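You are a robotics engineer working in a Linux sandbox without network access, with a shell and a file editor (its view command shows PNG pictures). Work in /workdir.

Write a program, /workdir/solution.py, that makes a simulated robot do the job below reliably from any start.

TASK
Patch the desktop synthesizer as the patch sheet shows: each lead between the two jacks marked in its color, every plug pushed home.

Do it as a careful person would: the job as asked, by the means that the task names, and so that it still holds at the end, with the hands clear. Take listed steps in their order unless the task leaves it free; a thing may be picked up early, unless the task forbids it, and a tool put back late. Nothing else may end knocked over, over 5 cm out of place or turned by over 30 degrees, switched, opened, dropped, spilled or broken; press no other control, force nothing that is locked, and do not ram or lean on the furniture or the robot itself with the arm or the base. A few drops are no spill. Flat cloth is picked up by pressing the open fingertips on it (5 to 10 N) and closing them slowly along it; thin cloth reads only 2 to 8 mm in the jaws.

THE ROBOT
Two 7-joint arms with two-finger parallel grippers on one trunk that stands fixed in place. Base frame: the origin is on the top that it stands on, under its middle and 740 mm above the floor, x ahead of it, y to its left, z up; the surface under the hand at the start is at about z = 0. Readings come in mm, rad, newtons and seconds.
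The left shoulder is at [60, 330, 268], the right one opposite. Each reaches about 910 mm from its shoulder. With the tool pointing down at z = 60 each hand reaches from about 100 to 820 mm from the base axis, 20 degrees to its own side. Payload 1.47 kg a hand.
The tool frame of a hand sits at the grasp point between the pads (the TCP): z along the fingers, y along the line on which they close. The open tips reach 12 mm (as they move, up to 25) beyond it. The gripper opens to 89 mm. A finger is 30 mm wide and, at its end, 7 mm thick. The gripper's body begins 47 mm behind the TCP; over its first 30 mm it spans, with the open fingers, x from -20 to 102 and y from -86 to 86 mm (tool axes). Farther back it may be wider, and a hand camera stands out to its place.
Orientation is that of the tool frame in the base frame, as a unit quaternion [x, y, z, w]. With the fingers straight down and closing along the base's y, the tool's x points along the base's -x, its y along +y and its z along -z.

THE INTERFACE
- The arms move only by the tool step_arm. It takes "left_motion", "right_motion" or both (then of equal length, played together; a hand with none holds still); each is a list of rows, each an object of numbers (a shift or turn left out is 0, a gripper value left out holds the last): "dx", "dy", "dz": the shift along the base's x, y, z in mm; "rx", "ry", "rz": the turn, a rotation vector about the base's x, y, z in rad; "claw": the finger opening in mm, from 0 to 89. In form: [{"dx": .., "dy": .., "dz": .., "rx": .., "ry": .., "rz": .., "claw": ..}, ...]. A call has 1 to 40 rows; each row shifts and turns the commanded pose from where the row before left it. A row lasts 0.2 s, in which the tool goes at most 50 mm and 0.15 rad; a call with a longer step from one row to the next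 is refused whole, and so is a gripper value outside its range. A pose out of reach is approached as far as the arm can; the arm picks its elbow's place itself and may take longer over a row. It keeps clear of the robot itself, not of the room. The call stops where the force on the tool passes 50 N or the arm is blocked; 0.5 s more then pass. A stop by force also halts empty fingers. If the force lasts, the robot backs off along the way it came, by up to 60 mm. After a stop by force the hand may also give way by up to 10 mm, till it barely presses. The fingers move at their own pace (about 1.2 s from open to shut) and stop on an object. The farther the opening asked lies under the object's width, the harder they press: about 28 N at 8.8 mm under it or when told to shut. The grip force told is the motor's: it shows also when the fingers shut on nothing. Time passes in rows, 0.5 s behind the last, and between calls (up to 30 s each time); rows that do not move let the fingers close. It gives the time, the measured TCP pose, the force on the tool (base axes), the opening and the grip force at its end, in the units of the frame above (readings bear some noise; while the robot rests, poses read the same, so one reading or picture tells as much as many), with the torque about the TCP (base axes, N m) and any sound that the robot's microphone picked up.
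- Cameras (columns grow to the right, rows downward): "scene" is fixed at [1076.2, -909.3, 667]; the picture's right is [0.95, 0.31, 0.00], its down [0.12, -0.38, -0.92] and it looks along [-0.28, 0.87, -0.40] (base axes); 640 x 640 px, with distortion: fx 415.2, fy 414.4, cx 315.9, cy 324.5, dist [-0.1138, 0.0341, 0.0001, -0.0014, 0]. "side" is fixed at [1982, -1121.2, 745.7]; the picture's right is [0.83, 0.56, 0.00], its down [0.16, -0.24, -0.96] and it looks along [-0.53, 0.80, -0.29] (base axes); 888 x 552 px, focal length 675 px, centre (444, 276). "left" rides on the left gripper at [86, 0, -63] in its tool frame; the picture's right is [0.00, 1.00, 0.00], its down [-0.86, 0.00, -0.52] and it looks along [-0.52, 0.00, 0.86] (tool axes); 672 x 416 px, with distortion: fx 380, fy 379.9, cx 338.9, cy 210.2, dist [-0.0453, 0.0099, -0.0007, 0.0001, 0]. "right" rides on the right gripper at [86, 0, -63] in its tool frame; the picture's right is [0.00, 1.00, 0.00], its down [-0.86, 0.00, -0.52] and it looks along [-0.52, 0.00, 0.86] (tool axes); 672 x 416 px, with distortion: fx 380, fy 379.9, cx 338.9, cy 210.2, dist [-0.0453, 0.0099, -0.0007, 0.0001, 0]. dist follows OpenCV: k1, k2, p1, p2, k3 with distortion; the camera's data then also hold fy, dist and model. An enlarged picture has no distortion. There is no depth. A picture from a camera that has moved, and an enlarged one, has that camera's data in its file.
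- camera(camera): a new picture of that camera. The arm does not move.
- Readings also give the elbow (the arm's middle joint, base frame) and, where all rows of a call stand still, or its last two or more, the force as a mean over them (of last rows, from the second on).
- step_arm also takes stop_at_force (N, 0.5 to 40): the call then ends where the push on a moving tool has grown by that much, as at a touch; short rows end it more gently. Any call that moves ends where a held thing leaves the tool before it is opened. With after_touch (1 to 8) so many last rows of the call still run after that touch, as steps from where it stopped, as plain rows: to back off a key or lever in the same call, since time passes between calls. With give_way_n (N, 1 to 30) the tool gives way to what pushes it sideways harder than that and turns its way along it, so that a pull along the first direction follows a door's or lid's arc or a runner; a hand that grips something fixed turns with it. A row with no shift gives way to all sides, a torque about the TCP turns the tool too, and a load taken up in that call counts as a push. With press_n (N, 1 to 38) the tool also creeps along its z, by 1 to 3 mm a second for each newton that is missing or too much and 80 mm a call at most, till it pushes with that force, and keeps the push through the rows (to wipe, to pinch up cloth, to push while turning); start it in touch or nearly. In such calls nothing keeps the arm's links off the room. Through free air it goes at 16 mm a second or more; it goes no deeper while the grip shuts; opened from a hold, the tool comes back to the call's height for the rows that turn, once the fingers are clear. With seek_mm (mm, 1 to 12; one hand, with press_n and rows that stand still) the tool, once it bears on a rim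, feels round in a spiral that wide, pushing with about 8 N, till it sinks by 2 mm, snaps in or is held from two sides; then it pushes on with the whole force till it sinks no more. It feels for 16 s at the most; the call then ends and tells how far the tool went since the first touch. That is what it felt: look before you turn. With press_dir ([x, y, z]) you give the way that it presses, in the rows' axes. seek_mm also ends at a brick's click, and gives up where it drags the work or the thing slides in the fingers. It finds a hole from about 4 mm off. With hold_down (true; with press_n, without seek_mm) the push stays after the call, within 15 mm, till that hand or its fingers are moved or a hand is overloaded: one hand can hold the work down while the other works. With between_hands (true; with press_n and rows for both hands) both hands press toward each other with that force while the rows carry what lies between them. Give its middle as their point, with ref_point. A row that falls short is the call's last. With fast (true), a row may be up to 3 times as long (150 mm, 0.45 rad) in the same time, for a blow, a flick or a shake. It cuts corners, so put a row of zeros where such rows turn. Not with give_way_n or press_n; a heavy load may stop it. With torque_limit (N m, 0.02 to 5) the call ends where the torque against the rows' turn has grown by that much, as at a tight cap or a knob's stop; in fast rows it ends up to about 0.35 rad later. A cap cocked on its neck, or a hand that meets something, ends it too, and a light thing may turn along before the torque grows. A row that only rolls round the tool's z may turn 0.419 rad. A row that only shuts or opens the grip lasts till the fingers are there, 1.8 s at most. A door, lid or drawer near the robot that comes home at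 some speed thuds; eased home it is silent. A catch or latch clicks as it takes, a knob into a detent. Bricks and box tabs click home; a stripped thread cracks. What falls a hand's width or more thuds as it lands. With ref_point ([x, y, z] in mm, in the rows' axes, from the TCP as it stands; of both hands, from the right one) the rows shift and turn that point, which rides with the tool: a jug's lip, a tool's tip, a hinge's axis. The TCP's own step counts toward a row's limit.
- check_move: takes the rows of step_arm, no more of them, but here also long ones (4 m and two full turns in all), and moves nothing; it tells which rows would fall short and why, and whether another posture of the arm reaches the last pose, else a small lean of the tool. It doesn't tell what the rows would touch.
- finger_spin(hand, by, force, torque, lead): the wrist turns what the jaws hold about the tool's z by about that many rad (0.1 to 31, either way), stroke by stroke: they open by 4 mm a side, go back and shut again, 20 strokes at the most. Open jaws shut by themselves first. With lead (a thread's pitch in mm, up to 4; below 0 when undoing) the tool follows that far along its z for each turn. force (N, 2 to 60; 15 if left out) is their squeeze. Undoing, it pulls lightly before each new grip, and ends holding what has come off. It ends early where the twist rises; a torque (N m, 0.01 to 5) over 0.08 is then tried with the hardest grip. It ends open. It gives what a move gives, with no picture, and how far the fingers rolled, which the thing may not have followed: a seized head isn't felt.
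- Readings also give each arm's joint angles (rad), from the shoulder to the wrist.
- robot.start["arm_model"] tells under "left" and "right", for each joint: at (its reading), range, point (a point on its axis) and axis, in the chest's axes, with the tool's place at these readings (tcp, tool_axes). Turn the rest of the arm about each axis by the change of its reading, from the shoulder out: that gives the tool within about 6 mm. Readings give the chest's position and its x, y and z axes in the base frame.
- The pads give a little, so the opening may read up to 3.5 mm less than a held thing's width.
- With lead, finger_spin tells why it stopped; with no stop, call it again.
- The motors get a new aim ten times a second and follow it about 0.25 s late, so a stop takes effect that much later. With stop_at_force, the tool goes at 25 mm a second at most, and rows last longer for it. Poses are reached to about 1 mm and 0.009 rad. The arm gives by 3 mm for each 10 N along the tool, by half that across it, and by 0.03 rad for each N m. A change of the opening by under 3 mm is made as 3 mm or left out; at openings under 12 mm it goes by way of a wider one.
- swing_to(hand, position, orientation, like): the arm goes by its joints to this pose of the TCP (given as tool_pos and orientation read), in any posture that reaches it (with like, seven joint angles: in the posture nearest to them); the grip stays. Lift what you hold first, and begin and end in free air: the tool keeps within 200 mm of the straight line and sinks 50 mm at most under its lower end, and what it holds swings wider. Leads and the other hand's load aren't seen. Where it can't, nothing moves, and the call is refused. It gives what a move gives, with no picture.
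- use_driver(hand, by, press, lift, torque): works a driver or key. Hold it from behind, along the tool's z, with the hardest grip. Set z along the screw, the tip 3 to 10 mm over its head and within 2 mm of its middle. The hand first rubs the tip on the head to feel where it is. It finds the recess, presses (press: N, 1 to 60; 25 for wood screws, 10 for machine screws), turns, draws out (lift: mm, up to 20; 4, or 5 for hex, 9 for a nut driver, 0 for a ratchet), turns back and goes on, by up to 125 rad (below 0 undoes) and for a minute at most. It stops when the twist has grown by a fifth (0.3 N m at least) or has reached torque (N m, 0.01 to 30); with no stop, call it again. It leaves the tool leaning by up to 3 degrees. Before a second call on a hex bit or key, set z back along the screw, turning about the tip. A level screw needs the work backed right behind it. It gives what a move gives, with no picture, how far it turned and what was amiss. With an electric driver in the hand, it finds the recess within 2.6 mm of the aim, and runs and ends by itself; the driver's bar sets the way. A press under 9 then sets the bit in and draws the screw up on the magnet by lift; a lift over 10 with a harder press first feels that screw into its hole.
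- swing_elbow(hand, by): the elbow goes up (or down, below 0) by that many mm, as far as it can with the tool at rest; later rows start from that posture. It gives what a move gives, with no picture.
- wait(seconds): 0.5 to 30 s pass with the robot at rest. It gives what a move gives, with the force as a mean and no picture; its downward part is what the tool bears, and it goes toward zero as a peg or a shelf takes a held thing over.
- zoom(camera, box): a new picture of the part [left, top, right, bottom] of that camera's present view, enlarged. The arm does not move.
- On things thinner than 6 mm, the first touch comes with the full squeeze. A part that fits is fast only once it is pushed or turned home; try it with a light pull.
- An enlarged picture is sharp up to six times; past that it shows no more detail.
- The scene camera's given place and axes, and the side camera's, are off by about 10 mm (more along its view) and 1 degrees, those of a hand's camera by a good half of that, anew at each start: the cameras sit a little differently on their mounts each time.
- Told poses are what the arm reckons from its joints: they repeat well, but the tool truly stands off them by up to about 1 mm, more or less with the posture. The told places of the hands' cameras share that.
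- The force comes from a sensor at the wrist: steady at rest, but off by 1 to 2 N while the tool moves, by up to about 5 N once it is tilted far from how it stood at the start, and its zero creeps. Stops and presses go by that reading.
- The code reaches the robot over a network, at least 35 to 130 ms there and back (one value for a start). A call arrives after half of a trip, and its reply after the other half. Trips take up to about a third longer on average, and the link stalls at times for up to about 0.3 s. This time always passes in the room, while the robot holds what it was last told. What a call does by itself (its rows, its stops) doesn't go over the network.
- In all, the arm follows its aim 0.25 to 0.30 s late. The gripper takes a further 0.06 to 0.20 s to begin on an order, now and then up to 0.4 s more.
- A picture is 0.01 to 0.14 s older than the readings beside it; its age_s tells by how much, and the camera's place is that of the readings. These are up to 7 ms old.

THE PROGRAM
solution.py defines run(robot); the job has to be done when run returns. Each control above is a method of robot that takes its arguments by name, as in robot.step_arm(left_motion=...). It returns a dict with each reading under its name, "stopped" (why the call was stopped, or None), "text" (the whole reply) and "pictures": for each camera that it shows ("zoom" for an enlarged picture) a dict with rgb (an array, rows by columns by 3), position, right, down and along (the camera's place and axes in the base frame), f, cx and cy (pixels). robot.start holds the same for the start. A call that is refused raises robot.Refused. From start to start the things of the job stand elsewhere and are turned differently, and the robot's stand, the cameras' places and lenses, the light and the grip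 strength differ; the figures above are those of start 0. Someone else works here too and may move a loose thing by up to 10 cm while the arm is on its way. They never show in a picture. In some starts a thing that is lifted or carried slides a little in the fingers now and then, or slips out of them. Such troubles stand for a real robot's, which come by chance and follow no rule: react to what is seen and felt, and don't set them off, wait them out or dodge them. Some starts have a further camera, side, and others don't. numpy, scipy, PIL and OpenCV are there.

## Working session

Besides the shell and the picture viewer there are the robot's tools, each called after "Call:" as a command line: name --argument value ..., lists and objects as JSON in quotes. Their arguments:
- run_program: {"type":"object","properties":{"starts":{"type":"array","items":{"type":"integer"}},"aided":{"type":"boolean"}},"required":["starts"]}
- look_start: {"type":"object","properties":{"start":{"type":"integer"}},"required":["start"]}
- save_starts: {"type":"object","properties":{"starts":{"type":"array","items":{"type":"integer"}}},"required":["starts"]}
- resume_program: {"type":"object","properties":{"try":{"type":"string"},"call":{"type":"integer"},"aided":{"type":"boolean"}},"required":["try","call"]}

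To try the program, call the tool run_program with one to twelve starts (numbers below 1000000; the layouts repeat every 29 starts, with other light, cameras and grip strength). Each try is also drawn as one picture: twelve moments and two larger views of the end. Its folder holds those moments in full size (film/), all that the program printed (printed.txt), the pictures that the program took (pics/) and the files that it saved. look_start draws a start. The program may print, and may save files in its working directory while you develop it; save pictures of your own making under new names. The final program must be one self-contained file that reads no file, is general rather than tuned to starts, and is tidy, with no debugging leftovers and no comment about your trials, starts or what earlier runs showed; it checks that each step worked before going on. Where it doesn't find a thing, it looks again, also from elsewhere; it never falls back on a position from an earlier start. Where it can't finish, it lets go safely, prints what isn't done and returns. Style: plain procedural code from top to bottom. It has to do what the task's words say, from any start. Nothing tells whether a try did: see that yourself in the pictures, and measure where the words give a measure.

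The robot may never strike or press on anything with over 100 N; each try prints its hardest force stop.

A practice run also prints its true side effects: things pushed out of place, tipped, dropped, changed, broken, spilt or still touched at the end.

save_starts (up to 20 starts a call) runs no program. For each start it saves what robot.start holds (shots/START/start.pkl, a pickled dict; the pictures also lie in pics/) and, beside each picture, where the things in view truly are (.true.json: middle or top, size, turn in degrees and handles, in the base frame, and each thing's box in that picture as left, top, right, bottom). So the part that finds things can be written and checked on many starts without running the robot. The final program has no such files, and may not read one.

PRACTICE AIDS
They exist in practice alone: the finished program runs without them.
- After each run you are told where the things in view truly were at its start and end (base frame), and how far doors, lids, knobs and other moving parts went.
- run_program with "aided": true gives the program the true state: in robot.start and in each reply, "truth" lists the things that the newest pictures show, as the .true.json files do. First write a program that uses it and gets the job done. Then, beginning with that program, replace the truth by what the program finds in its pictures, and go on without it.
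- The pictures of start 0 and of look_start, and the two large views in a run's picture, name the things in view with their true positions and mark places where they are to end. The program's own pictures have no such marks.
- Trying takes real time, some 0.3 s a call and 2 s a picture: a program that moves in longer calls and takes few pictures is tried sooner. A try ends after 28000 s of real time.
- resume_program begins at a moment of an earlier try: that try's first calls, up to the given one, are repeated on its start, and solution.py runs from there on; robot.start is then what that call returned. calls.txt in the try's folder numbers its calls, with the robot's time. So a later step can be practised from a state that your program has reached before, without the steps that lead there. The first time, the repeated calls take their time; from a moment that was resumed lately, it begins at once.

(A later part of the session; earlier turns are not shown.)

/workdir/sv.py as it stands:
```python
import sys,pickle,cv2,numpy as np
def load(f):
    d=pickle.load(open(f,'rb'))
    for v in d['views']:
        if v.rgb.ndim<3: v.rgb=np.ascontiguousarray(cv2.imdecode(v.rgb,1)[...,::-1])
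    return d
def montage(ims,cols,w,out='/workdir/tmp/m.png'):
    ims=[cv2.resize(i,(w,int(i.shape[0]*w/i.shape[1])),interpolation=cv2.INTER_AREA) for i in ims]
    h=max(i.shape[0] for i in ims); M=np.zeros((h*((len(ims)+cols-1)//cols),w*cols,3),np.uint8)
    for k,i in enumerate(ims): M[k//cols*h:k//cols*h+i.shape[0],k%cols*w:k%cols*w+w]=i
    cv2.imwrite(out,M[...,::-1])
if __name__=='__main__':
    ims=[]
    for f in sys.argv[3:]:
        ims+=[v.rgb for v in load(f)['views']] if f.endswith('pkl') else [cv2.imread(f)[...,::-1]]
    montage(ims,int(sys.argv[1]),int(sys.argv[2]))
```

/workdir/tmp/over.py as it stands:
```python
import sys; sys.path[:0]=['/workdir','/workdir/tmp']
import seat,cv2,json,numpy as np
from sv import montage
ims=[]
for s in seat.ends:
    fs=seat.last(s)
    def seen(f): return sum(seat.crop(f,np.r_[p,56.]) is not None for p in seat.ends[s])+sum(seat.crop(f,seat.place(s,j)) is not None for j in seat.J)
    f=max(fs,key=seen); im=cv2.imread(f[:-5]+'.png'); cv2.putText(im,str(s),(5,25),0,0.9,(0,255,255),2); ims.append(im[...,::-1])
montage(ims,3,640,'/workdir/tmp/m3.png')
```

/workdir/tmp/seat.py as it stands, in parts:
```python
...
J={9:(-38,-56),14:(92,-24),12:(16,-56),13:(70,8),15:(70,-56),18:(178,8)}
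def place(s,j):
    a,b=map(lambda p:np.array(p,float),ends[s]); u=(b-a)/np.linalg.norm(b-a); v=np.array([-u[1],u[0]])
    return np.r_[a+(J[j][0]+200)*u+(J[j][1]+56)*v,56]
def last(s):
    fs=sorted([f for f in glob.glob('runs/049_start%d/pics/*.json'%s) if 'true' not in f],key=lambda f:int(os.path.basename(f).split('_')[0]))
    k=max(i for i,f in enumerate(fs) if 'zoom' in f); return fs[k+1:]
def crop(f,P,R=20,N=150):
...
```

Call:
run_program --starts '[427,428,429,430,431,432,433,434,435,436,437,438]'

```text
start 427: the program ran to its end; ended at 2414 s after 1352 calls; force stops 0; side effects: none; picture: runs/050_start427/film.png
truly, at the start (base frame, mm): red mini lead middle [503.0, -184.0, 11.0]; red mini plug middle [656.0, -191.0, 14.0], turned -95.0 degrees; red mini plug middle [349.0, -176.0, 14.0], turned 84.0 degrees; orange mini lead middle [500.0, -247.0, 11.0]; orange mini plug middle [653.0, -255.0, 14.0], turned -95.0 degrees; orange mini plug middle [346.0, -240.0, 14.0], turned 85.0 degrees; yellow mini lead middle [485.0, 434.0, 11.0]; yellow mini plug middle [638.0, 434.0, 14.0], turned -92.0 degrees; yellow mini plug middle [332.0, 434.0, 14.0], turned 88.0 degrees; green mini lead middle [501.0, -215.0, 11.0]; green mini plug middle [654.0, -223.0, 14.0], turned -95.0 degrees; green mini plug middle [348.0, -208.0, 14.0], turned 85.0 degrees; blue mini lead middle [485.0, 498.0, 11.0]; blue mini plug middle [638.0, 498.0, 14.0], turned -92.0 degrees; blue mini plug middle [332.0, 498.0, 14.0], turned 88.0 degrees; purple mini lead middle [504.0, -151.0, 11.0]
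truly, at the end (base frame, mm): red mini lead middle [449.0, -56.0, 140.0]; red mini plug middle [421.0, -12.0, 57.0], turned -74.0 degrees; red mini plug middle [487.0, -63.0, 57.0], turned 160.0 degrees; orange mini lead middle [480.0, 2.0, 104.0]; orange mini plug middle [419.0, 42.0, 57.0], turned -61.0 degrees; orange mini plug middle [485.0, -9.0, 57.0], turned -63.0 degrees; yellow mini lead middle [410.0, 30.0, 126.0]; yellow mini plug middle [417.0, 96.0, 57.0], turned -84.0 degrees; yellow mini plug middle [452.0, 11.0, 57.0], turned -180.0 degrees; green mini lead middle [419.0, 98.0, 110.0]; green mini plug middle [415.0, 150.0, 57.0], turned -169.0 degrees; green mini plug middle [483.0, 45.0, 57.0], turned -71.0 degrees; blue mini lead middle [425.0, 212.0, 120.0]; blue mini plug middle [446.0, 173.0, 57.0], turned 150.0 degrees; blue mini plug middle [474.0, 261.0, 57.0], turned -93.0 degrees; purple mini lead middle [445.0, 213.0, 94.0]
The red lead: the fingers got no good hold of the plug (0.0 mm)
The red lead: the fingers got no good hold of the plug (0.0 mm)
The green lead: the fingers have no good hold of the plug (0.0 mm)
All leads are patched.

start 428: the program ran to its end; ended at 2051 s after 1120 calls; force stops 0; side effects: none; picture: runs/050_start428/film.png
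truly, at the start (base frame, mm): red mini lead middle [485.0, -274.0, 11.0]; red mini plug middle [638.0, -274.0, 14.0], turned -93.0 degrees; red mini plug middle [332.0, -274.0, 14.0], turned 87.0 degrees; orange mini lead middle [485.0, -338.0, 11.0]; orange mini plug middle [638.0, -338.0, 14.0], turned -92.0 degrees; orange mini plug middle [332.0, -338.0, 14.0], turned 88.0 degrees; yellow mini lead middle [485.0, 348.0, 11.0]; yellow mini plug middle [638.0, 357.0, 14.0], turned -89.0 degrees; green mini lead middle [485.0, -306.0, 11.0]; green mini plug middle [638.0, -306.0, 14.0], turned -93.0 degrees; green mini plug middle [332.0, -306.0, 14.0], turned 87.0 degrees; blue mini lead middle [481.0, 411.0, 11.0]; blue mini plug middle [634.0, 421.0, 14.0], turned -89.0 degrees; blue mini plug middle [328.0, 402.0, 14.0], turned 91.0 degrees; purple mini lead middle [485.0, -242.0, 11.0]; purple mini plug middle [638.0, -242.0, 14.0], turned -92.0 degrees
truly, at the end (base frame, mm): red mini lead middle [450.0, -131.0, 127.0]; red mini plug middle [435.0, -120.0, 57.0], turned -70.0 degrees; red mini plug middle [499.0, -175.0, 57.0], turned 68.0 degrees; orange mini lead middle [432.0, -105.0, 93.0]; orange mini plug middle [436.0, -66.0, 57.0], turned -74.0 degrees; orange mini plug middle [500.0, -121.0, 58.0], turned 123.0 degrees; yellow mini lead middle [440.0, -82.0, 115.0]; yellow mini plug middle [468.0, -98.0, 57.0], turned -120.0 degrees; yellow mini plug middle [437.0, -12.0, 57.0], turned 61.0 degrees; green mini lead middle [459.0, -29.0, 134.0]; green mini plug middle [500.0, -67.0, 57.0], turned 172.0 degrees; green mini plug middle [438.0, 42.0, 57.0], turned -78.0 degrees; blue mini lead middle [456.0, 99.0, 124.0]; blue mini plug middle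 [503.0, 149.0, 57.0], turned -76.0 degrees; blue mini plug middle [470.0, 64.0, 57.0], turned -169.0 degrees; purple mini lead middle [438.0, 55.0, 121.0]
All leads are patched.

start 429: the program ran to its end; ended at 2112 s after 1247 calls; force stops 0; side effects: none; picture: runs/050_start429/film.png
truly, at the start (base frame, mm): red mini lead middle [500.0, -392.0, 11.0]; red mini plug middle [654.0, -399.0, 14.0], turned -95.0 degrees; red mini plug middle [347.0, -384.0, 14.0], turned 85.0 degrees; orange mini lead middle [497.0, -456.0, 11.0]; orange mini plug middle [651.0, -463.0, 14.0], turned -95.0 degrees; orange mini plug middle [344.0, -448.0, 14.0], turned 85.0 degrees; yellow mini lead middle [483.0, 233.0, 11.0]; yellow mini plug middle [636.0, 229.0, 14.0], turned -94.0 degrees; green mini lead middle [499.0, -424.0, 11.0]; green mini plug middle [652.0, -431.0, 14.0], turned -95.0 degrees; green mini plug middle [346.0, -416.0, 14.0], turned 85.0 degrees; blue mini lead middle [485.0, 297.0, 11.0]; blue mini plug middle [638.0, 293.0, 14.0], turned -94.0 degrees; blue mini plug middle [331.0, 302.0, 14.0], turned 86.0 degrees; purple mini lead middle [502.0, -360.0, 11.0]; purple mini plug middle [655.0, -367.0, 14.0], turned -95.0 degrees
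truly, at the end (base frame, mm): red mini lead middle [438.0, -237.0, 144.0]; red mini plug middle [409.0, -212.0, 57.0], turned -68.0 degrees; red mini plug middle [468.0, -271.0, 57.0], turned 81.0 degrees; orange mini lead middle [473.0, -157.0, 103.0]; orange mini plug middle [414.0, -158.0, 57.0], turned 58.0 degrees; orange mini plug middle [473.0, -217.0, 57.0], turned 166.0 degrees; yellow mini lead middle [411.0, -168.0, 101.0]; yellow mini plug middle [443.0, -192.0, 57.0], turned -131.0 degrees; yellow mini plug middle [418.0, -104.0, 57.0], turned 62.0 degrees; green mini lead middle [424.0, -96.0, 116.0]; green mini plug middle [423.0, -50.0, 57.0], turned -55.0 degrees; green mini plug middle [478.0, -163.0, 57.0], turned 124.0 degrees; blue mini lead middle [499.0, -13.0, 114.0]; blue mini plug middle [457.0, -31.0, 57.0], turned -16.0 degrees; blue mini plug middle [496.0, 52.0, 57.0], turned 127.0 degrees; purple mini lead middle [430.0, -41.0, 112.0]
The red lead: the fingers have no good hold of the plug (0.0 mm)
The pink lead: the fingers have no good hold of the plug (0.0 mm)
All leads are patched.

start 430: the program ran to its end; ended at 2236 s after 1271 calls; force stops 0; side effects: none; picture: runs/050_start430/film.png
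truly, at the start (base frame, mm): red mini lead middle [502.0, -340.0, 11.0]; red mini plug middle [656.0, -345.0, 14.0], turned -94.0 degrees; red mini plug middle [349.0, -335.0, 14.0], turned 85.0 degrees; orange mini lead middle [500.0, -404.0, 11.0]; orange mini plug middle [654.0, -409.0, 14.0], turned -94.0 degrees; orange mini plug middle [347.0, -399.0, 14.0], turned 86.0 degrees; yellow mini lead middle [485.0, 284.0, 11.0]; yellow mini plug middle [638.0, 284.0, 14.0], turned -92.0 degrees; yellow mini plug middle [332.0, 284.0, 14.0], turned 88.0 degrees; green mini lead middle [501.0, -372.0, 11.0]; green mini plug middle [655.0, -377.0, 14.0], turned -94.0 degrees; green mini plug middle [348.0, -367.0, 14.0], turned 86.0 degrees; blue mini lead middle [485.0, 348.0, 11.0]; blue mini plug middle [638.0, 348.0, 14.0], turned -92.0 degrees; blue mini plug middle [332.0, 348.0, 14.0], turned 88.0 degrees; purple mini lead middle [503.0, -308.0, 11.0]
truly, at the end (base frame, mm): red mini lead middle [453.0, -201.0, 143.0]; red mini plug middle [420.0, -176.0, 57.0], turned -70.0 degrees; red mini plug middle [483.0, -231.0, 57.0], turned 84.0 degrees; orange mini lead middle [444.0, -159.0, 100.0]; orange mini plug middle [484.0, -177.0, 57.0], turned 132.0 degrees; orange mini plug middle [421.0, -122.0, 57.0], turned -66.0 degrees; yellow mini lead middle [418.0, -131.0, 117.0]; yellow mini plug middle [421.0, -68.0, 57.0], turned 63.0 degrees; yellow mini plug middle [452.0, -155.0, 57.0], turned -141.0 degrees; green mini lead middle [427.0, -59.0, 109.0]; green mini plug middle [422.0, -14.0, 57.0], turned -76.0 degrees; green mini plug middle [485.0, -123.0, 57.0], turned 130.0 degrees; blue mini lead middle [496.0, 28.0, 114.0]; blue mini plug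 middle [488.0, 93.0, 57.0], turned 131.0 degrees; blue mini plug middle [455.0, 7.0, 57.0], turned -12.0 degrees; purple mini lead middle [423.0, -7.0, 120.0]
All leads are patched.

start 431: the program ran to its end; ended at 2550 s after 1406 calls; force stops 0; side effects: none; picture: runs/050_start431/film.png
truly, at the start (base frame, mm): red mini lead middle [156.0, 444.0, 11.0]; red mini plug middle [3.0, 449.0, 14.0], turned 85.0 degrees; red mini plug middle [310.0, 439.0, 14.0], turned -95.0 degrees; orange mini lead middle [158.0, 508.0, 11.0]; orange mini plug middle [5.0, 513.0, 14.0], turned 86.0 degrees; orange mini plug middle [312.0, 503.0, 14.0], turned -94.0 degrees; yellow mini lead middle [165.0, -184.0, 11.0]; yellow mini plug middle [11.0, -184.0, 14.0], turned 88.0 degrees; yellow mini plug middle [318.0, -184.0, 14.0], turned -92.0 degrees; green mini lead middle [157.0, 476.0, 11.0]; green mini plug middle [4.0, 481.0, 14.0], turned 86.0 degrees; green mini plug middle [311.0, 471.0, 14.0], turned -94.0 degrees; blue mini lead middle [165.0, -248.0, 11.0]; blue mini plug middle [11.0, -248.0, 14.0], turned 88.0 degrees; blue mini plug middle [318.0, -248.0, 14.0], turned -92.0 degrees; purple mini lead middle [155.0, 412.0, 11.0]
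truly, at the end (base frame, mm): red mini lead middle [208.0, 260.0, 89.0]; red mini plug middle [270.0, 250.0, 57.0], turned 56.0 degrees; red mini plug middle [208.0, 306.0, 57.0], turned -152.0 degrees; orange mini lead middle [249.0, 245.0, 127.0]; orange mini plug middle [206.0, 252.0, 57.0], turned 30.0 degrees; orange mini plug middle [268.0, 196.0, 57.0], turned -114.0 degrees; yellow mini lead middle [278.0, 206.0, 128.0]; yellow mini plug middle [237.0, 229.0, 57.0], turned -7.0 degrees; yellow mini plug middle [266.0, 142.0, 58.0], turned 93.0 degrees; green mini lead middle [221.0, 116.0, 96.0]; green mini plug middle [204.0, 198.0, 57.0], turned -3.0 degrees; green mini plug middle [264.0, 88.0, 57.0], turned -110.0 degrees; blue mini lead middle [250.0, 30.0, 115.0]; blue mini plug middle [232.0, 67.0, 57.0], turned 9.0 degrees; blue mini plug middle [197.0, -18.0, 57.0], turned 103.0 degrees; purple mini lead middle [203.0, 38.0, 122.0]
All leads are patched.

start 432: the program ran to its end; ended at 2285 s after 1326 calls; force stops 0; side effects: none; picture: runs/050_start432/film.png
truly, at the start (base frame, mm): red mini lead middle [147.0, 142.0, 11.0]; red mini plug middle [-6.0, 148.0, 14.0], turned 85.0 degrees; red mini plug middle [300.0, 135.0, 14.0], turned -95.0 degrees; orange mini lead middle [150.0, 206.0, 11.0]; orange mini plug middle [-4.0, 212.0, 14.0], turned 85.0 degrees; yellow mini lead middle [169.0, -478.0, 11.0]; yellow mini plug middle [16.0, -470.0, 14.0], turned 85.0 degrees; yellow mini plug middle [322.0, -487.0, 14.0], turned -95.0 degrees; green mini lead middle [148.0, 174.0, 11.0]; green mini plug middle [-5.0, 180.0, 14.0], turned 85.0 degrees; blue mini plug middle [12.0, -534.0, 14.0], turned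 85.0 degrees; purple mini lead middle [146.0, 110.0, 11.0]; purple mini plug middle [-8.0, 116.0, 14.0], turned 85.0 degrees; purple mini plug middle [299.0, 103.0, 14.0], turned -95.0 degrees; pink mini lead middle [167.0, -510.0, 11.0]; pink mini plug middle [14.0, -502.0, 14.0], turned 85.0 degrees
truly, at the end (base frame, mm): red mini lead middle [220.0, 3.0, 143.0]; red mini plug middle [191.0, 20.0, 57.0], turned -48.0 degrees; red mini plug middle [257.0, -31.0, 57.0], turned 113.0 degrees; orange mini lead middle [229.0, -84.0, 132.0]; orange mini plug middle [259.0, -85.0, 57.0], turned -151.0 degrees; orange mini plug middle [193.0, -34.0, 57.0], turned 8.0 degrees; yellow mini lead middle [216.0, -93.0, 126.0]; yellow mini plug middle [261.0, -139.0, 57.0], turned 108.0 degrees; yellow mini plug middle [226.0, -55.0, 57.0], turned 147.0 degrees; green mini lead middle [221.0, -153.0, 124.0]; green mini plug middle [263.0, -193.0, 57.0], turned 158.0 degrees; green mini plug middle [195.0, -88.0, 57.0], turned 179.0 degrees; blue mini lead middle [181.0, -263.0, 103.0]; blue mini plug middle [203.0, -304.0, 57.0], turned 175.0 degrees; purple mini lead middle [214.0, -215.0, 139.0]; purple mini plug middle [199.0, -196.0, 57.0], turned -68.0 degrees
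All leads are patched.

start 433: the program ran to its end; ended at 2414 s after 1400 calls; force stops 0; side effects: none; picture: runs/050_start433/film.png
truly, at the start (base frame, mm): red mini lead middle [149.0, 134.0, 11.0]; red mini plug middle [-4.0, 144.0, 14.0], turned 84.0 degrees; red mini plug middle [302.0, 124.0, 14.0], turned -96.0 degrees; orange mini lead middle [154.0, 198.0, 11.0]; orange mini plug middle [0.0, 208.0, 14.0], turned 84.0 degrees; orange mini plug middle [307.0, 188.0, 14.0], turned -96.0 degrees; yellow mini lead middle [165.0, -484.0, 11.0]; yellow mini plug middle [318.0, -484.0, 14.0], turned -92.0 degrees; green mini lead middle [151.0, 166.0, 11.0]; green mini plug middle [-2.0, 176.0, 14.0], turned 84.0 degrees; green mini plug middle [305.0, 156.0, 14.0], turned -96.0 degrees; blue mini lead middle [165.0, -548.0, 11.0]; blue mini plug middle [318.0, -548.0, 14.0], turned -92.0 degrees; purple mini lead middle [147.0, 102.0, 11.0]; purple mini plug middle [-6.0, 112.0, 14.0], turned 84.0 degrees; purple mini plug middle [300.0, 92.0, 14.0], turned -96.0 degrees
truly, at the end (base frame, mm): red mini lead middle [215.0, 13.0, 142.0]; red mini plug middle [187.0, 28.0, 57.0], turned -48.0 degrees; red mini plug middle [252.0, -23.0, 57.0], turned 113.0 degrees; orange mini lead middle [223.0, -76.0, 133.0]; orange mini plug middle [254.0, -77.0, 57.0], turned -152.0 degrees; orange mini plug middle [188.0, -25.0, 58.0], turned 8.0 degrees; yellow mini lead middle [231.0, -78.0, 141.0]; yellow mini plug middle [221.0, -46.0, 58.0], turned -67.0 degrees; yellow mini plug middle [256.0, -131.0, 57.0], turned 112.0 degrees; green mini lead middle [211.0, -112.0, 116.0]; green mini plug middle [258.0, -185.0, 57.0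], turned -165.0 degrees; green mini plug middle [190.0, -79.0, 57.0], turned 151.0 degrees; blue mini lead middle [179.0, -250.0, 107.0]; blue mini plug middle [227.0, -208.0, 57.0], turned -20.0 degrees; blue mini plug middle [197.0, -295.0, 57.0], turned 172.0 degrees; purple mini lead middle [210.0, -204.0, 138.0]
The blue lead: the pin did not find the jack
All leads are patched.

start 434: the program ran to its end; ended at 2546 s after 1440 calls; force stops 0; side effects: none; picture: runs/050_start434/film.png
truly, at the start (base frame, mm): red mini lead middle [148.0, 127.0, 11.0]; red mini plug middle [-5.0, 126.0, 14.0], turned 88.0 degrees; red mini plug middle [302.0, 128.0, 14.0], turned -92.0 degrees; orange mini lead middle [148.0, 191.0, 11.0]; orange mini plug middle [-6.0, 190.0, 14.0], turned 88.0 degrees; orange mini plug middle [301.0, 192.0, 14.0], turned -92.0 degrees; yellow mini lead middle [169.0, -483.0, 11.0]; yellow mini plug middle [16.0, -476.0, 14.0], turned 85.0 degrees; yellow mini plug middle [322.0, -490.0, 14.0], turned -95.0 degrees; green mini lead middle [148.0, 159.0, 11.0]; green mini plug middle [-5.0, 158.0, 14.0], turned 88.0 degrees; green mini plug middle [301.0, 160.0, 14.0], turned -92.0 degrees; blue mini lead middle [166.0, -547.0, 11.0]; blue mini plug middle [13.0, -540.0, 14.0], turned 85.0 degrees; blue mini plug middle [319.0, -554.0, 14.0], turned -95.0 degrees; purple mini lead middle [149.0, 95.0, 11.0]
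truly, at the end (base frame, mm): red mini lead middle [232.0, 21.0, 143.0]; red mini plug middle [204.0, 36.0, 57.0], turned -49.0 degrees; red mini plug middle [269.0, -18.0, 58.0], turned 111.0 degrees; orange mini lead middle [235.0, -75.0, 127.0]; orange mini plug middle [269.0, -72.0, 57.0], turned -153.0 degrees; orange mini plug middle [205.0, -18.0, 57.0], turned 6.0 degrees; yellow mini lead middle [232.0, -87.0, 139.0]; yellow mini plug middle [269.0, -126.0, 58.0], turned 113.0 degrees; yellow mini plug middle [237.0, -40.0, 57.0], turned -148.0 degrees; green mini lead middle [241.0, -143.0, 83.0]; green mini plug middle [270.0, -180.0, 57.0], turned -60.0 degrees; green mini plug middle [205.0, -72.0, 57.0], turned 153.0 degrees; blue mini lead middle [242.0, -272.0, 94.0]; blue mini plug middle [238.0, -202.0, 57.0], turned 156.0 degrees; blue mini plug middle [207.0, -288.0, 57.0], turned -53.0 degrees; purple mini lead middle [238.0, -240.0, 90.0]
All leads are patched.

start 435: the program ran to its end; ended at 2216 s after 1224 calls; force stops 0; side effects: none; picture: runs/050_start435/film.png
truly, at the start (base frame, mm): red mini lead middle [489.0, -176.0, 11.0]; red mini plug middle [643.0, -178.0, 14.0], turned -93.0 degrees; red mini plug middle [336.0, -174.0, 14.0], turned 87.0 degrees; orange mini lead middle [488.0, -240.0, 11.0]; orange mini plug middle [642.0, -242.0, 14.0], turned -93.0 degrees; orange mini plug middle [335.0, -238.0, 14.0], turned 87.0 degrees; yellow mini lead middle [481.0, 430.0, 11.0]; yellow mini plug middle [635.0, 426.0, 14.0], turned -94.0 degrees; yellow mini plug middle [328.0, 434.0, 14.0], turned 86.0 degrees; green mini lead middle [489.0, -208.0, 11.0]; green mini plug middle [642.0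, -210.0, 14.0], turned -93.0 degrees; green mini plug middle [335.0, -206.0, 14.0], turned 87.0 degrees; blue mini lead middle [483.0, 494.0, 11.0]; blue mini plug middle [636.0, 490.0, 14.0], turned -94.0 degrees; blue mini plug middle [329.0, 498.0, 14.0], turned 86.0 degrees; purple mini lead middle [490.0, -144.0, 11.0]
truly, at the end (base frame, mm): red mini lead middle [427.0, -54.0, 144.0]; red mini plug middle [394.0, -32.0, 57.0], turned -77.0 degrees; red mini plug middle [456.0, -88.0, 57.0], turned 63.0 degrees; orange mini lead middle [417.0, -45.0, 113.0]; orange mini plug middle [458.0, -34.0, 57.0], turned 139.0 degrees; orange mini plug middle [395.0, 22.0, 57.0], turned -76.0 degrees; yellow mini lead middle [391.0, 9.0, 115.0]; yellow mini plug middle [426.0, -11.0, 57.0], turned -143.0 degrees; yellow mini plug middle [397.0, 76.0, 57.0], turned -32.0 degrees; green mini lead middle [418.0, 58.0, 135.0]; green mini plug middle [459.0, 20.0, 58.0], turned 171.0 degrees; green mini plug middle [398.0, 130.0, 57.0], turned -79.0 degrees; blue mini lead middle [415.0, 184.0, 119.0]; blue mini plug middle [431.0, 151.0, 57.0], turned -169.0 degrees; blue mini plug middle [465.0, 236.0, 58.0], turned -77.0 degrees; purple mini lead middle [407.0, 145.0, 115.0]
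The yellow lead: the plug did not go home
All leads are patched.

start 436: the program ran to its end; ended at 2884 s after 1599 calls; force stops 0; side effects: none; picture: runs/050_start436/film.png
truly, at the start (base frame, mm): red mini lead middle [151.0, 140.0, 11.0]; red mini plug middle [-2.0, 148.0, 14.0], turned 84.0 degrees; red mini plug middle [304.0, 131.0, 14.0], turned -96.0 degrees; orange mini lead middle [155.0, 203.0, 11.0]; orange mini plug middle [1.0, 212.0, 14.0], turned 84.0 degrees; orange mini plug middle [308.0, 195.0, 14.0], turned -96.0 degrees; yellow mini lead middle [169.0, -490.0, 11.0]; yellow mini plug middle [15.0, -485.0, 14.0], turned 86.0 degrees; yellow mini plug middle [322.0, -495.0, 14.0], turned -94.0 degrees; green mini lead middle [153.0, 172.0, 11.0]; green mini plug middle [0.0, 180.0, 14.0], turned 84.0 degrees; green mini plug middle [306.0, 163.0, 14.0], turned -96.0 degrees; blue mini lead middle [167.0, -554.0, 11.0]; blue mini plug middle [320.0, -559.0, 14.0], turned -94.0 degrees; purple mini lead middle [149.0, 108.0, 11.0]; purple mini plug middle [-4.0, 116.0, 14.0], turned 84.0 degrees
truly, at the end (base frame, mm): red mini lead middle [227.0, 13.0, 131.0]; red mini plug middle [190.0, 7.0, 57.0], turned 89.0 degrees; red mini plug middle [257.0, -43.0, 57.0], turned 23.0 degrees; orange mini lead middle [226.0, -102.0, 125.0]; orange mini plug middle [260.0, -97.0, 57.0], turned -149.0 degrees; orange mini plug middle [193.0, -47.0, 57.0], turned 7.0 degrees; yellow mini lead middle [229.0, -130.0, 125.0]; yellow mini plug middle [263.0, -151.0, 57.0], turned -150.0 degrees; yellow mini plug middle [226.0, -67.0, 58.0], turned 5.0 degrees; green mini lead middle [214.0, -137.0, 120.0]; green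 mini plug middle [266.0, -205.0, 57.0], turned 151.0 degrees; green mini plug middle [196.0, -100.0, 57.0], turned 151.0 degrees; blue mini lead middle [240.0, -299.0, 90.0]; blue mini plug middle [235.0, -229.0, 57.0], turned 161.0 degrees; blue mini plug middle [208.0, -316.0, 57.0], turned -50.0 degrees; purple mini lead middle [221.0, -232.0, 142.0]
The pink lead: the fingers got no good hold of the plug (10.7 mm)
The red lead: the pin did not find the jack
All leads are patched.

start 437: the program ran to its end; ended at 2188 s after 1333 calls; force stops 0; side effects: none; picture: runs/050_start437/film.png
truly, at the start (base frame, mm): red mini lead middle [507.0, -374.0, 11.0]; red mini plug middle [660.0, -372.0, 14.0], turned -92.0 degrees; red mini plug middle [353.0, -376.0, 14.0], turned 88.0 degrees; orange mini lead middle [508.0, -438.0, 11.0]; orange mini plug middle [661.0, -436.0, 14.0], turned -92.0 degrees; orange mini plug middle [354.0, -440.0, 14.0], turned 88.0 degrees; yellow mini lead middle [485.0, 234.0, 11.0]; yellow mini plug middle [638.0, 234.0, 14.0], turned -92.0 degrees; green mini lead middle [507.0, -406.0, 11.0]; green mini plug middle [661.0, -404.0, 14.0], turned -92.0 degrees; green mini plug middle [354.0, -408.0, 14.0], turned 88.0 degrees; blue mini lead middle [485.0, 298.0, 11.0]; blue mini plug middle [638.0, 298.0, 14.0], turned -92.0 degrees; blue mini plug middle [332.0, 298.0, 14.0], turned 88.0 degrees; purple mini lead middle [506.0, -342.0, 11.0]; purple mini plug middle [660.0, -340.0, 14.0], turned -92.0 degrees
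truly, at the end (base frame, mm): red mini lead middle [478.0, -206.0, 101.0]; red mini plug middle [418.0, -215.0, 57.0], turned -73.0 degrees; red mini plug middle [488.0, -261.0, 57.0], turned 62.0 degrees; orange mini lead middle [470.0, -149.0, 101.0]; orange mini plug middle [412.0, -161.0, 57.0], turned 67.0 degrees; orange mini plug middle [481.0, -208.0, 58.0], turned 177.0 degrees; yellow mini lead middle [416.0, -167.0, 98.0]; yellow mini plug middle [405.0, -107.0, 57.0], turned 83.0 degrees; yellow mini plug middle [447.0, -189.0, 57.0], turned -118.0 degrees; green mini lead middle [418.0, -123.0, 129.0]; green mini plug middle [399.0, -54.0, 57.0], turned -71.0 degrees; green mini plug middle [475.0, -154.0, 57.0], turned 140.0 degrees; blue mini lead middle [466.0, -3.0, 113.0]; blue mini plug middle [429.0, -29.0, 57.0], turned -5.0 degrees; blue mini plug middle [450.0, 61.0, 57.0], turned 138.0 degrees; purple mini lead middle [407.0, -46.0, 118.0]
The red lead: the fingers have no good hold of the plug (0.0 mm)
The blue lead: the fingers have no good hold of the plug (0.0 mm)
All leads are patched.

start 438: the program ran to its end; ended at 2277 s after 1238 calls; force stops 0; side effects: none; picture: runs/050_start438/film.png
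truly, at the start (base frame, mm): red mini lead middle [164.0, 128.0, 11.0]; red mini plug middle [10.0, 134.0, 14.0], turned 85.0 degrees; red mini plug middle [317.0, 122.0, 14.0], turned -95.0 degrees; orange mini lead middle [166.0, 192.0, 11.0]; orange mini plug middle [13.0, 198.0, 14.0], turned 85.0 degrees; orange mini plug middle [320.0, 186.0, 14.0], turned -95.0 degrees; yellow mini lead middle [165.0, -484.0, 11.0]; yellow mini plug middle [318.0, -484.0, 14.0], turned -92.0 degrees; green mini lead middle [165.0, 160.0, 11.0]; green mini plug middle [12.0, 166.0, 14.0], turned 85.0 degrees; green mini plug middle [318.0, 154.0, 14.0], turned -95.0 degrees; blue mini lead middle [165.0, -548.0, 11.0]; blue mini plug middle [318.0, -548.0, 14.0], turned -92.0 degrees; purple mini lead middle [162.0, 96.0, 11.0]; purple mini plug middle [9.0, 103.0, 14.0], turned 85.0 degrees; purple mini plug middle [316.0, 90.0, 14.0], turned -95.0 degrees
truly, at the end (base frame, mm): red mini lead middle [250.0, 17.0, 142.0]; red mini plug middle [223.0, 34.0, 57.0], turned -52.0 degrees; red mini plug middle [284.0, -23.0, 57.0], turned 108.0 degrees; orange mini lead middle [244.0, -79.0, 126.0]; orange mini plug middle [282.0, -77.0, 57.0], turned -156.0 degrees; orange mini plug middle [220.0, -20.0, 57.0], turned 4.0 degrees; yellow mini lead middle [239.0, -90.0, 134.0]; yellow mini plug middle [279.0, -131.0, 57.0], turned 109.0 degrees; yellow mini plug middle [251.0, -43.0, 57.0], turned -153.0 degrees; green mini lead middle [248.0, -101.0, 105.0]; green mini plug middle [277.0, -185.0, 57.0], turned 149.0 degrees; green mini plug middle [218.0, -74.0, 57.0], turned 144.0 degrees; blue mini lead middle [249.0, -273.0, 102.0]; blue mini plug middle [244.0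, -205.0, 57.0], turned 158.0 degrees; blue mini plug middle [208.0, -290.0, 57.0], turned -51.0 degrees; purple mini lead middle [237.0, -243.0, 93.0]
All leads are patched.
```

```bash
cd /workdir && python3 - <<'E'
s=open('tmp/seat.py').read()
a=s.index('ends={'); b=s.index('J={')
s=s[:a]+'''ends={427:((487,-63),(474,261)),428:((499,-175),(503,149)),429:((468,-271),(496,52)),430:((483,-231),(488,93)),
431:((208,306),(197,-18)),432:((191,20),(203,-304)),433:((187,28),(197,-295)),434:((204,36),(207,-288)),
435:((456,-88),(465,236)),436:((190,7),(208,-316)),437:((488,-261),(450,61)),438:((223,34),(208,-290))}
'''+s[b:].replace('049_','050_')
open('tmp/seat.py','w').write(s)
E
python3 tmp/seat.py tmp/m1.png 427 428 429 430 431 432; python3 tmp/seat.py tmp/m2.png 433 434 435 436 437 438; python3 tmp/over.py
python3 - <<'E'
import sys; sys.path[:0]=['/workdir','/workdir/tmp']
import seat,cv2,numpy as np
from sv import montage
seat.J[11]=(38,-24); ims=[]
for run,s,j in (('050',432,11),):
    for f in seat.last(s):
        c=seat.crop(f,seat.place(s,j),24,300)
        if c: ims.append(c[1][...,::-1])
montage(ims,4,300,'/workdir/tmp/m.png')
E
md5sum solution.py runs/050_start438/solution.py; grep -n -E "open\(|pickle|truth|note|imwrite|imread" solution.py; python3 tmp/tidy.py
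```

```text
18d22c8bec9d98979a089eb9e99a5132  solution.py
18d22c8bec9d98979a089eb9e99a5132  runs/050_start438/solution.py
S unset set() S unread set() long 0
```

View /workdir/tmp/m1.png

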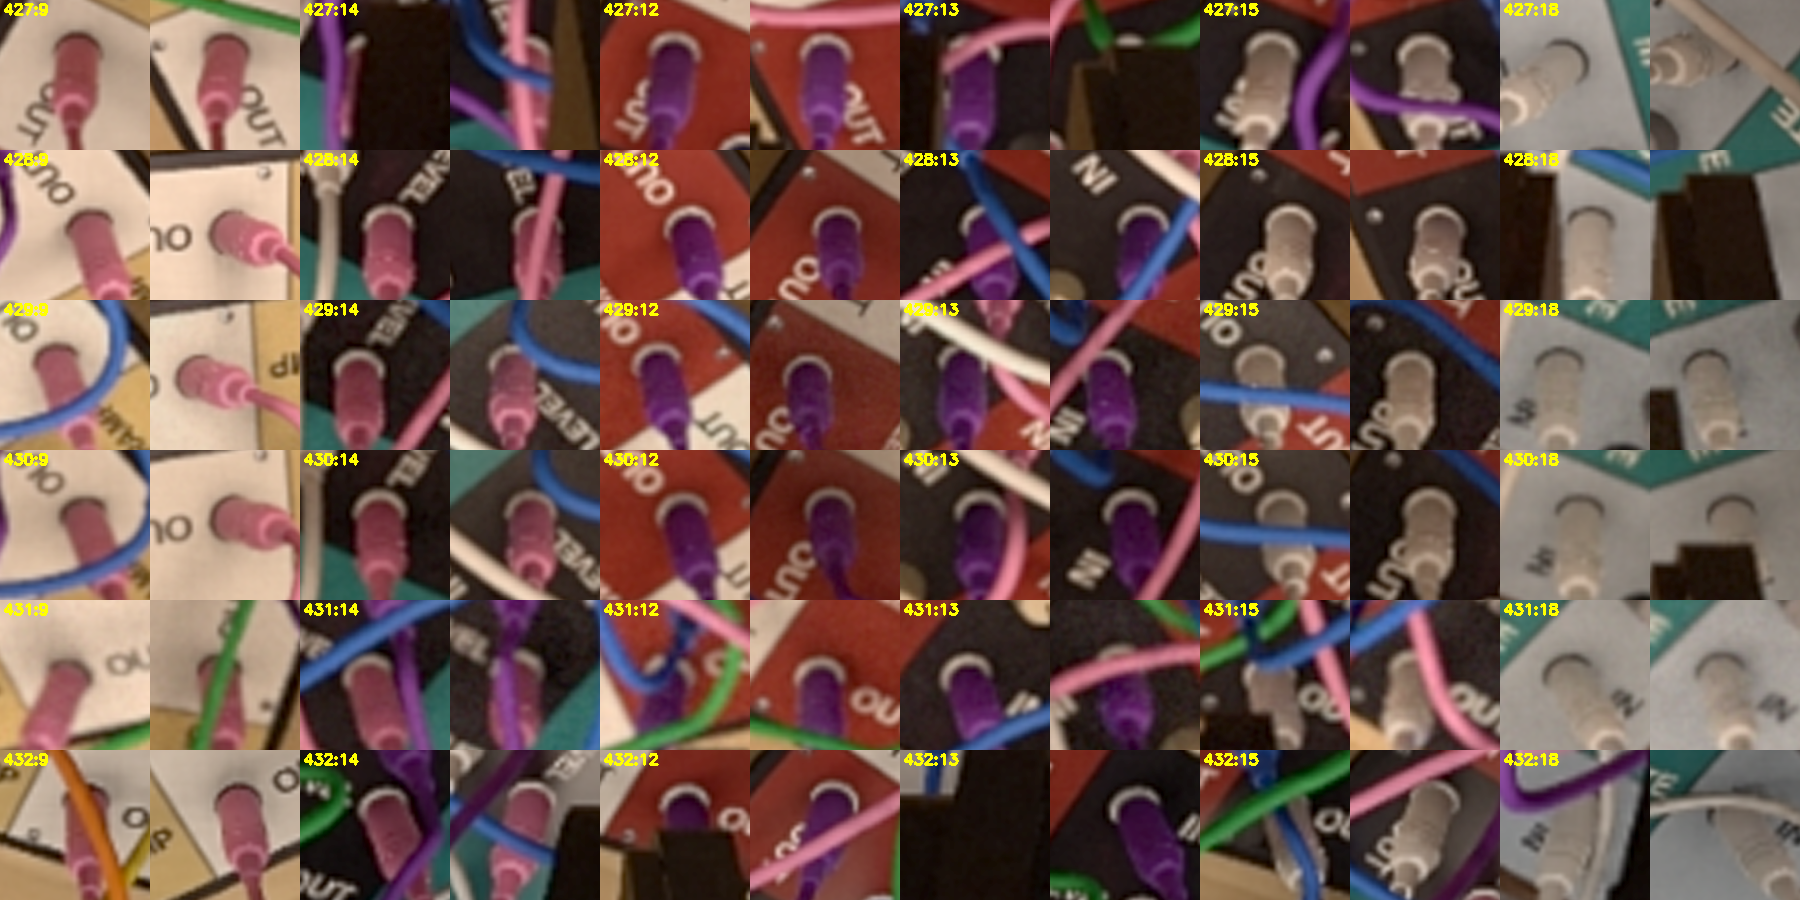

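View /workdir/tmp/m2.png

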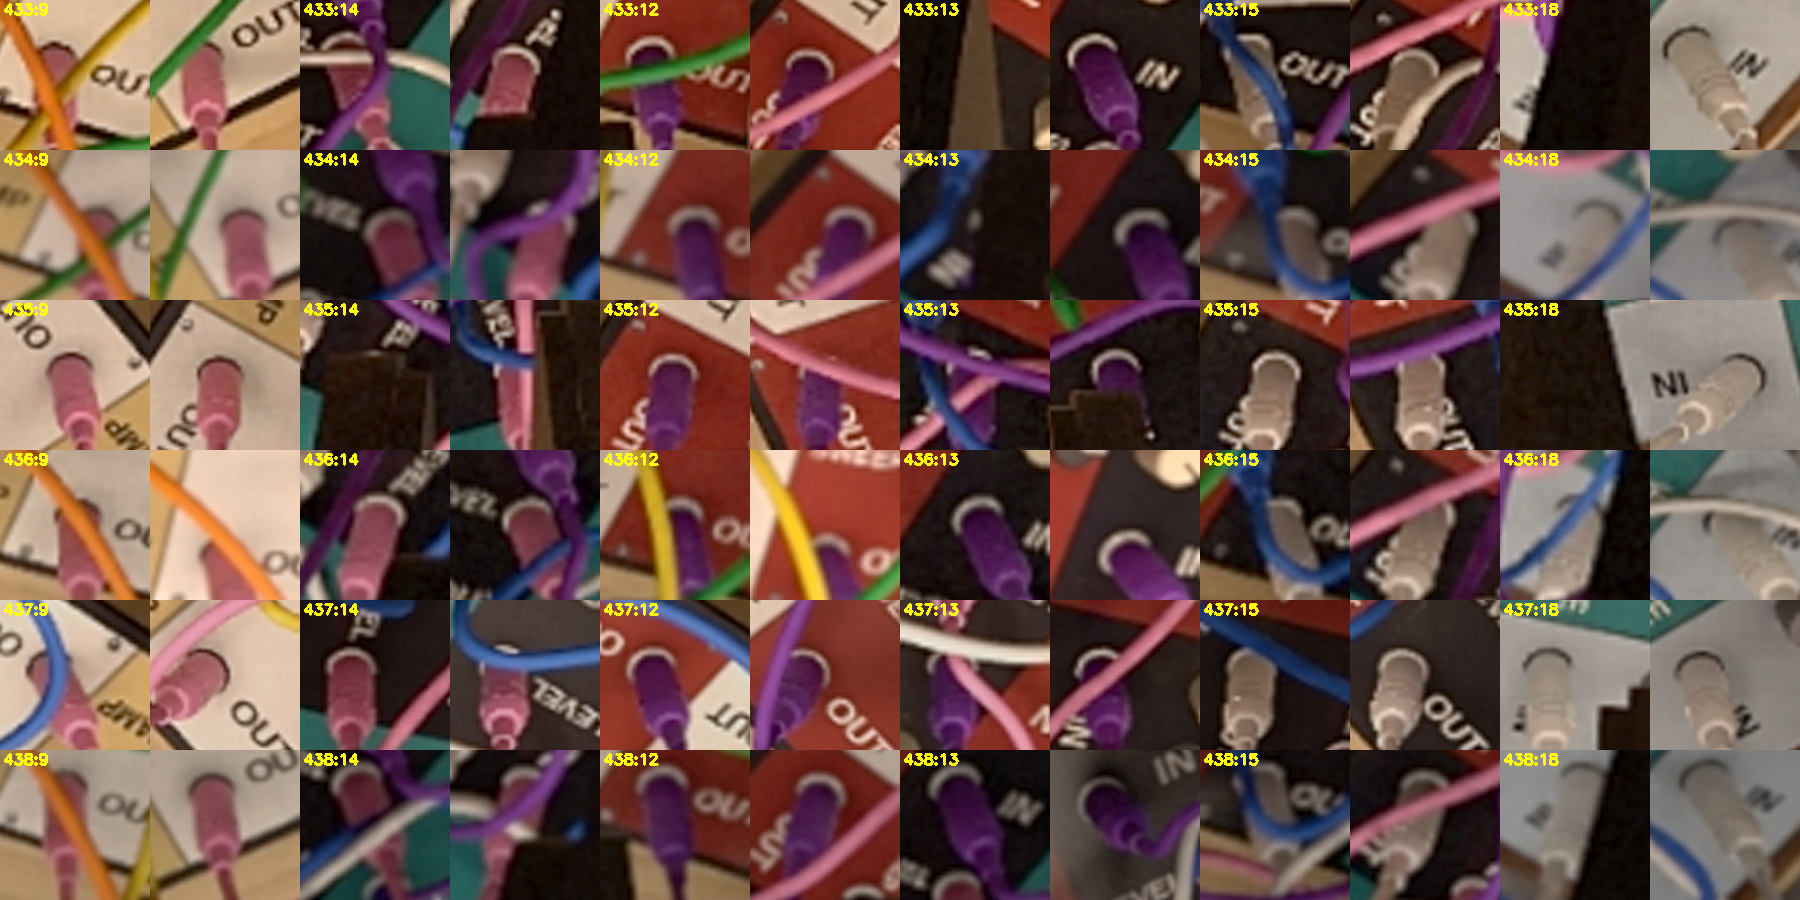

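View /workdir/tmp/m3.png

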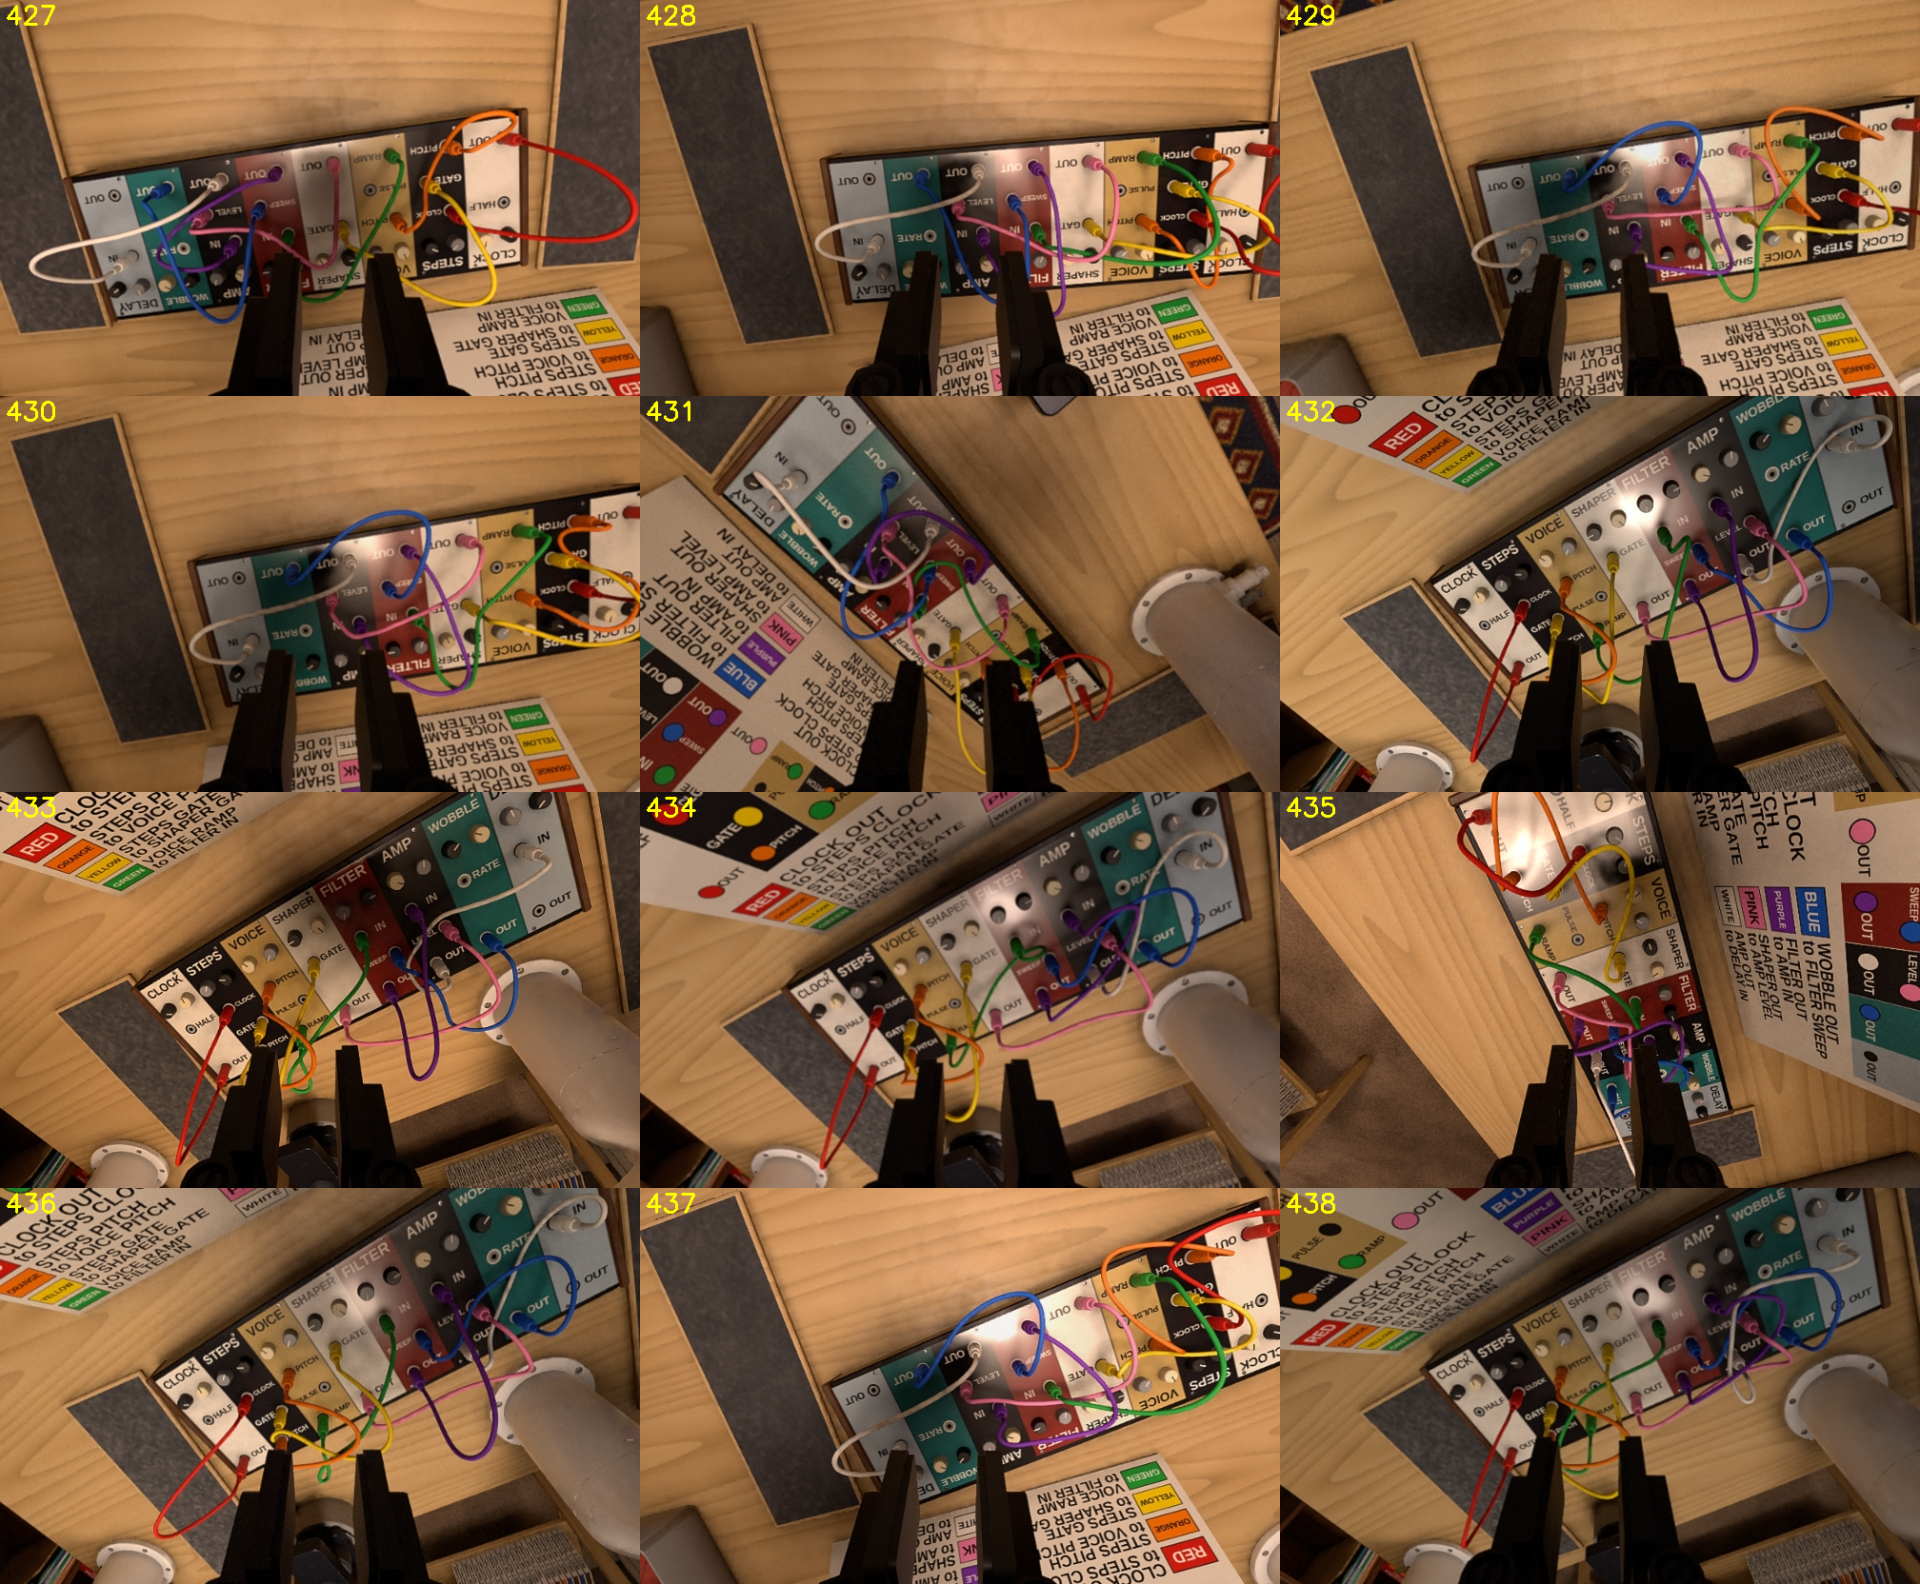

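View /workdir/tmp/m.png

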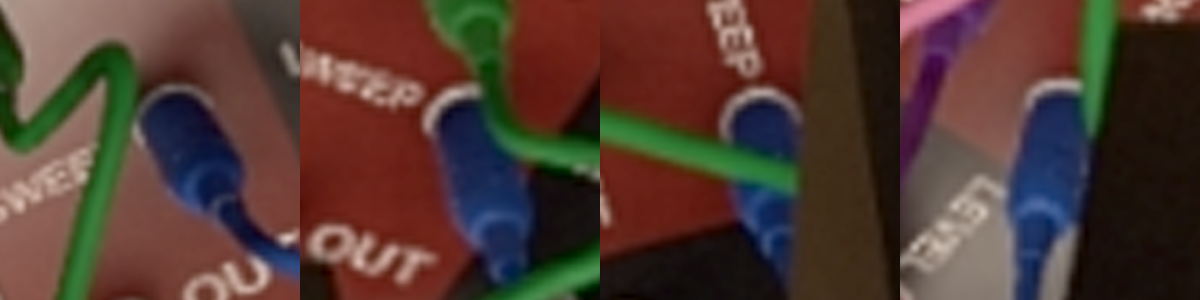

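```bash
cd /workdir && python3 - <<'E'
import sys; sys.path[:0]=['/workdir','/workdir/tmp']
import seat,cv2,numpy as np
from sv import montage
ims=[]
for s,j in ((427,14),(435,14)):
    for f in seat.last(s):
        c=seat.crop(f,seat.place(s,j),26,300)
        if c: cv2.putText(c[1],str(s),(3,20),0,0.7,(0,255,255),2); ims.append(c[1][...,::-1])
montage(ims,4,300,'/workdir/tmp/m.png')
E
cat runs/050_start*/printed.txt | sed 's/The [a-z]* lead: //; s/ (.*//' | sort | uniq -c
```

```text
     12 All leads are patched.
      3 the fingers got no good hold of the plug
      5 the fingers have no good hold of the plug
      2 the pin did not find the jack
      1 the plug did not go home
```

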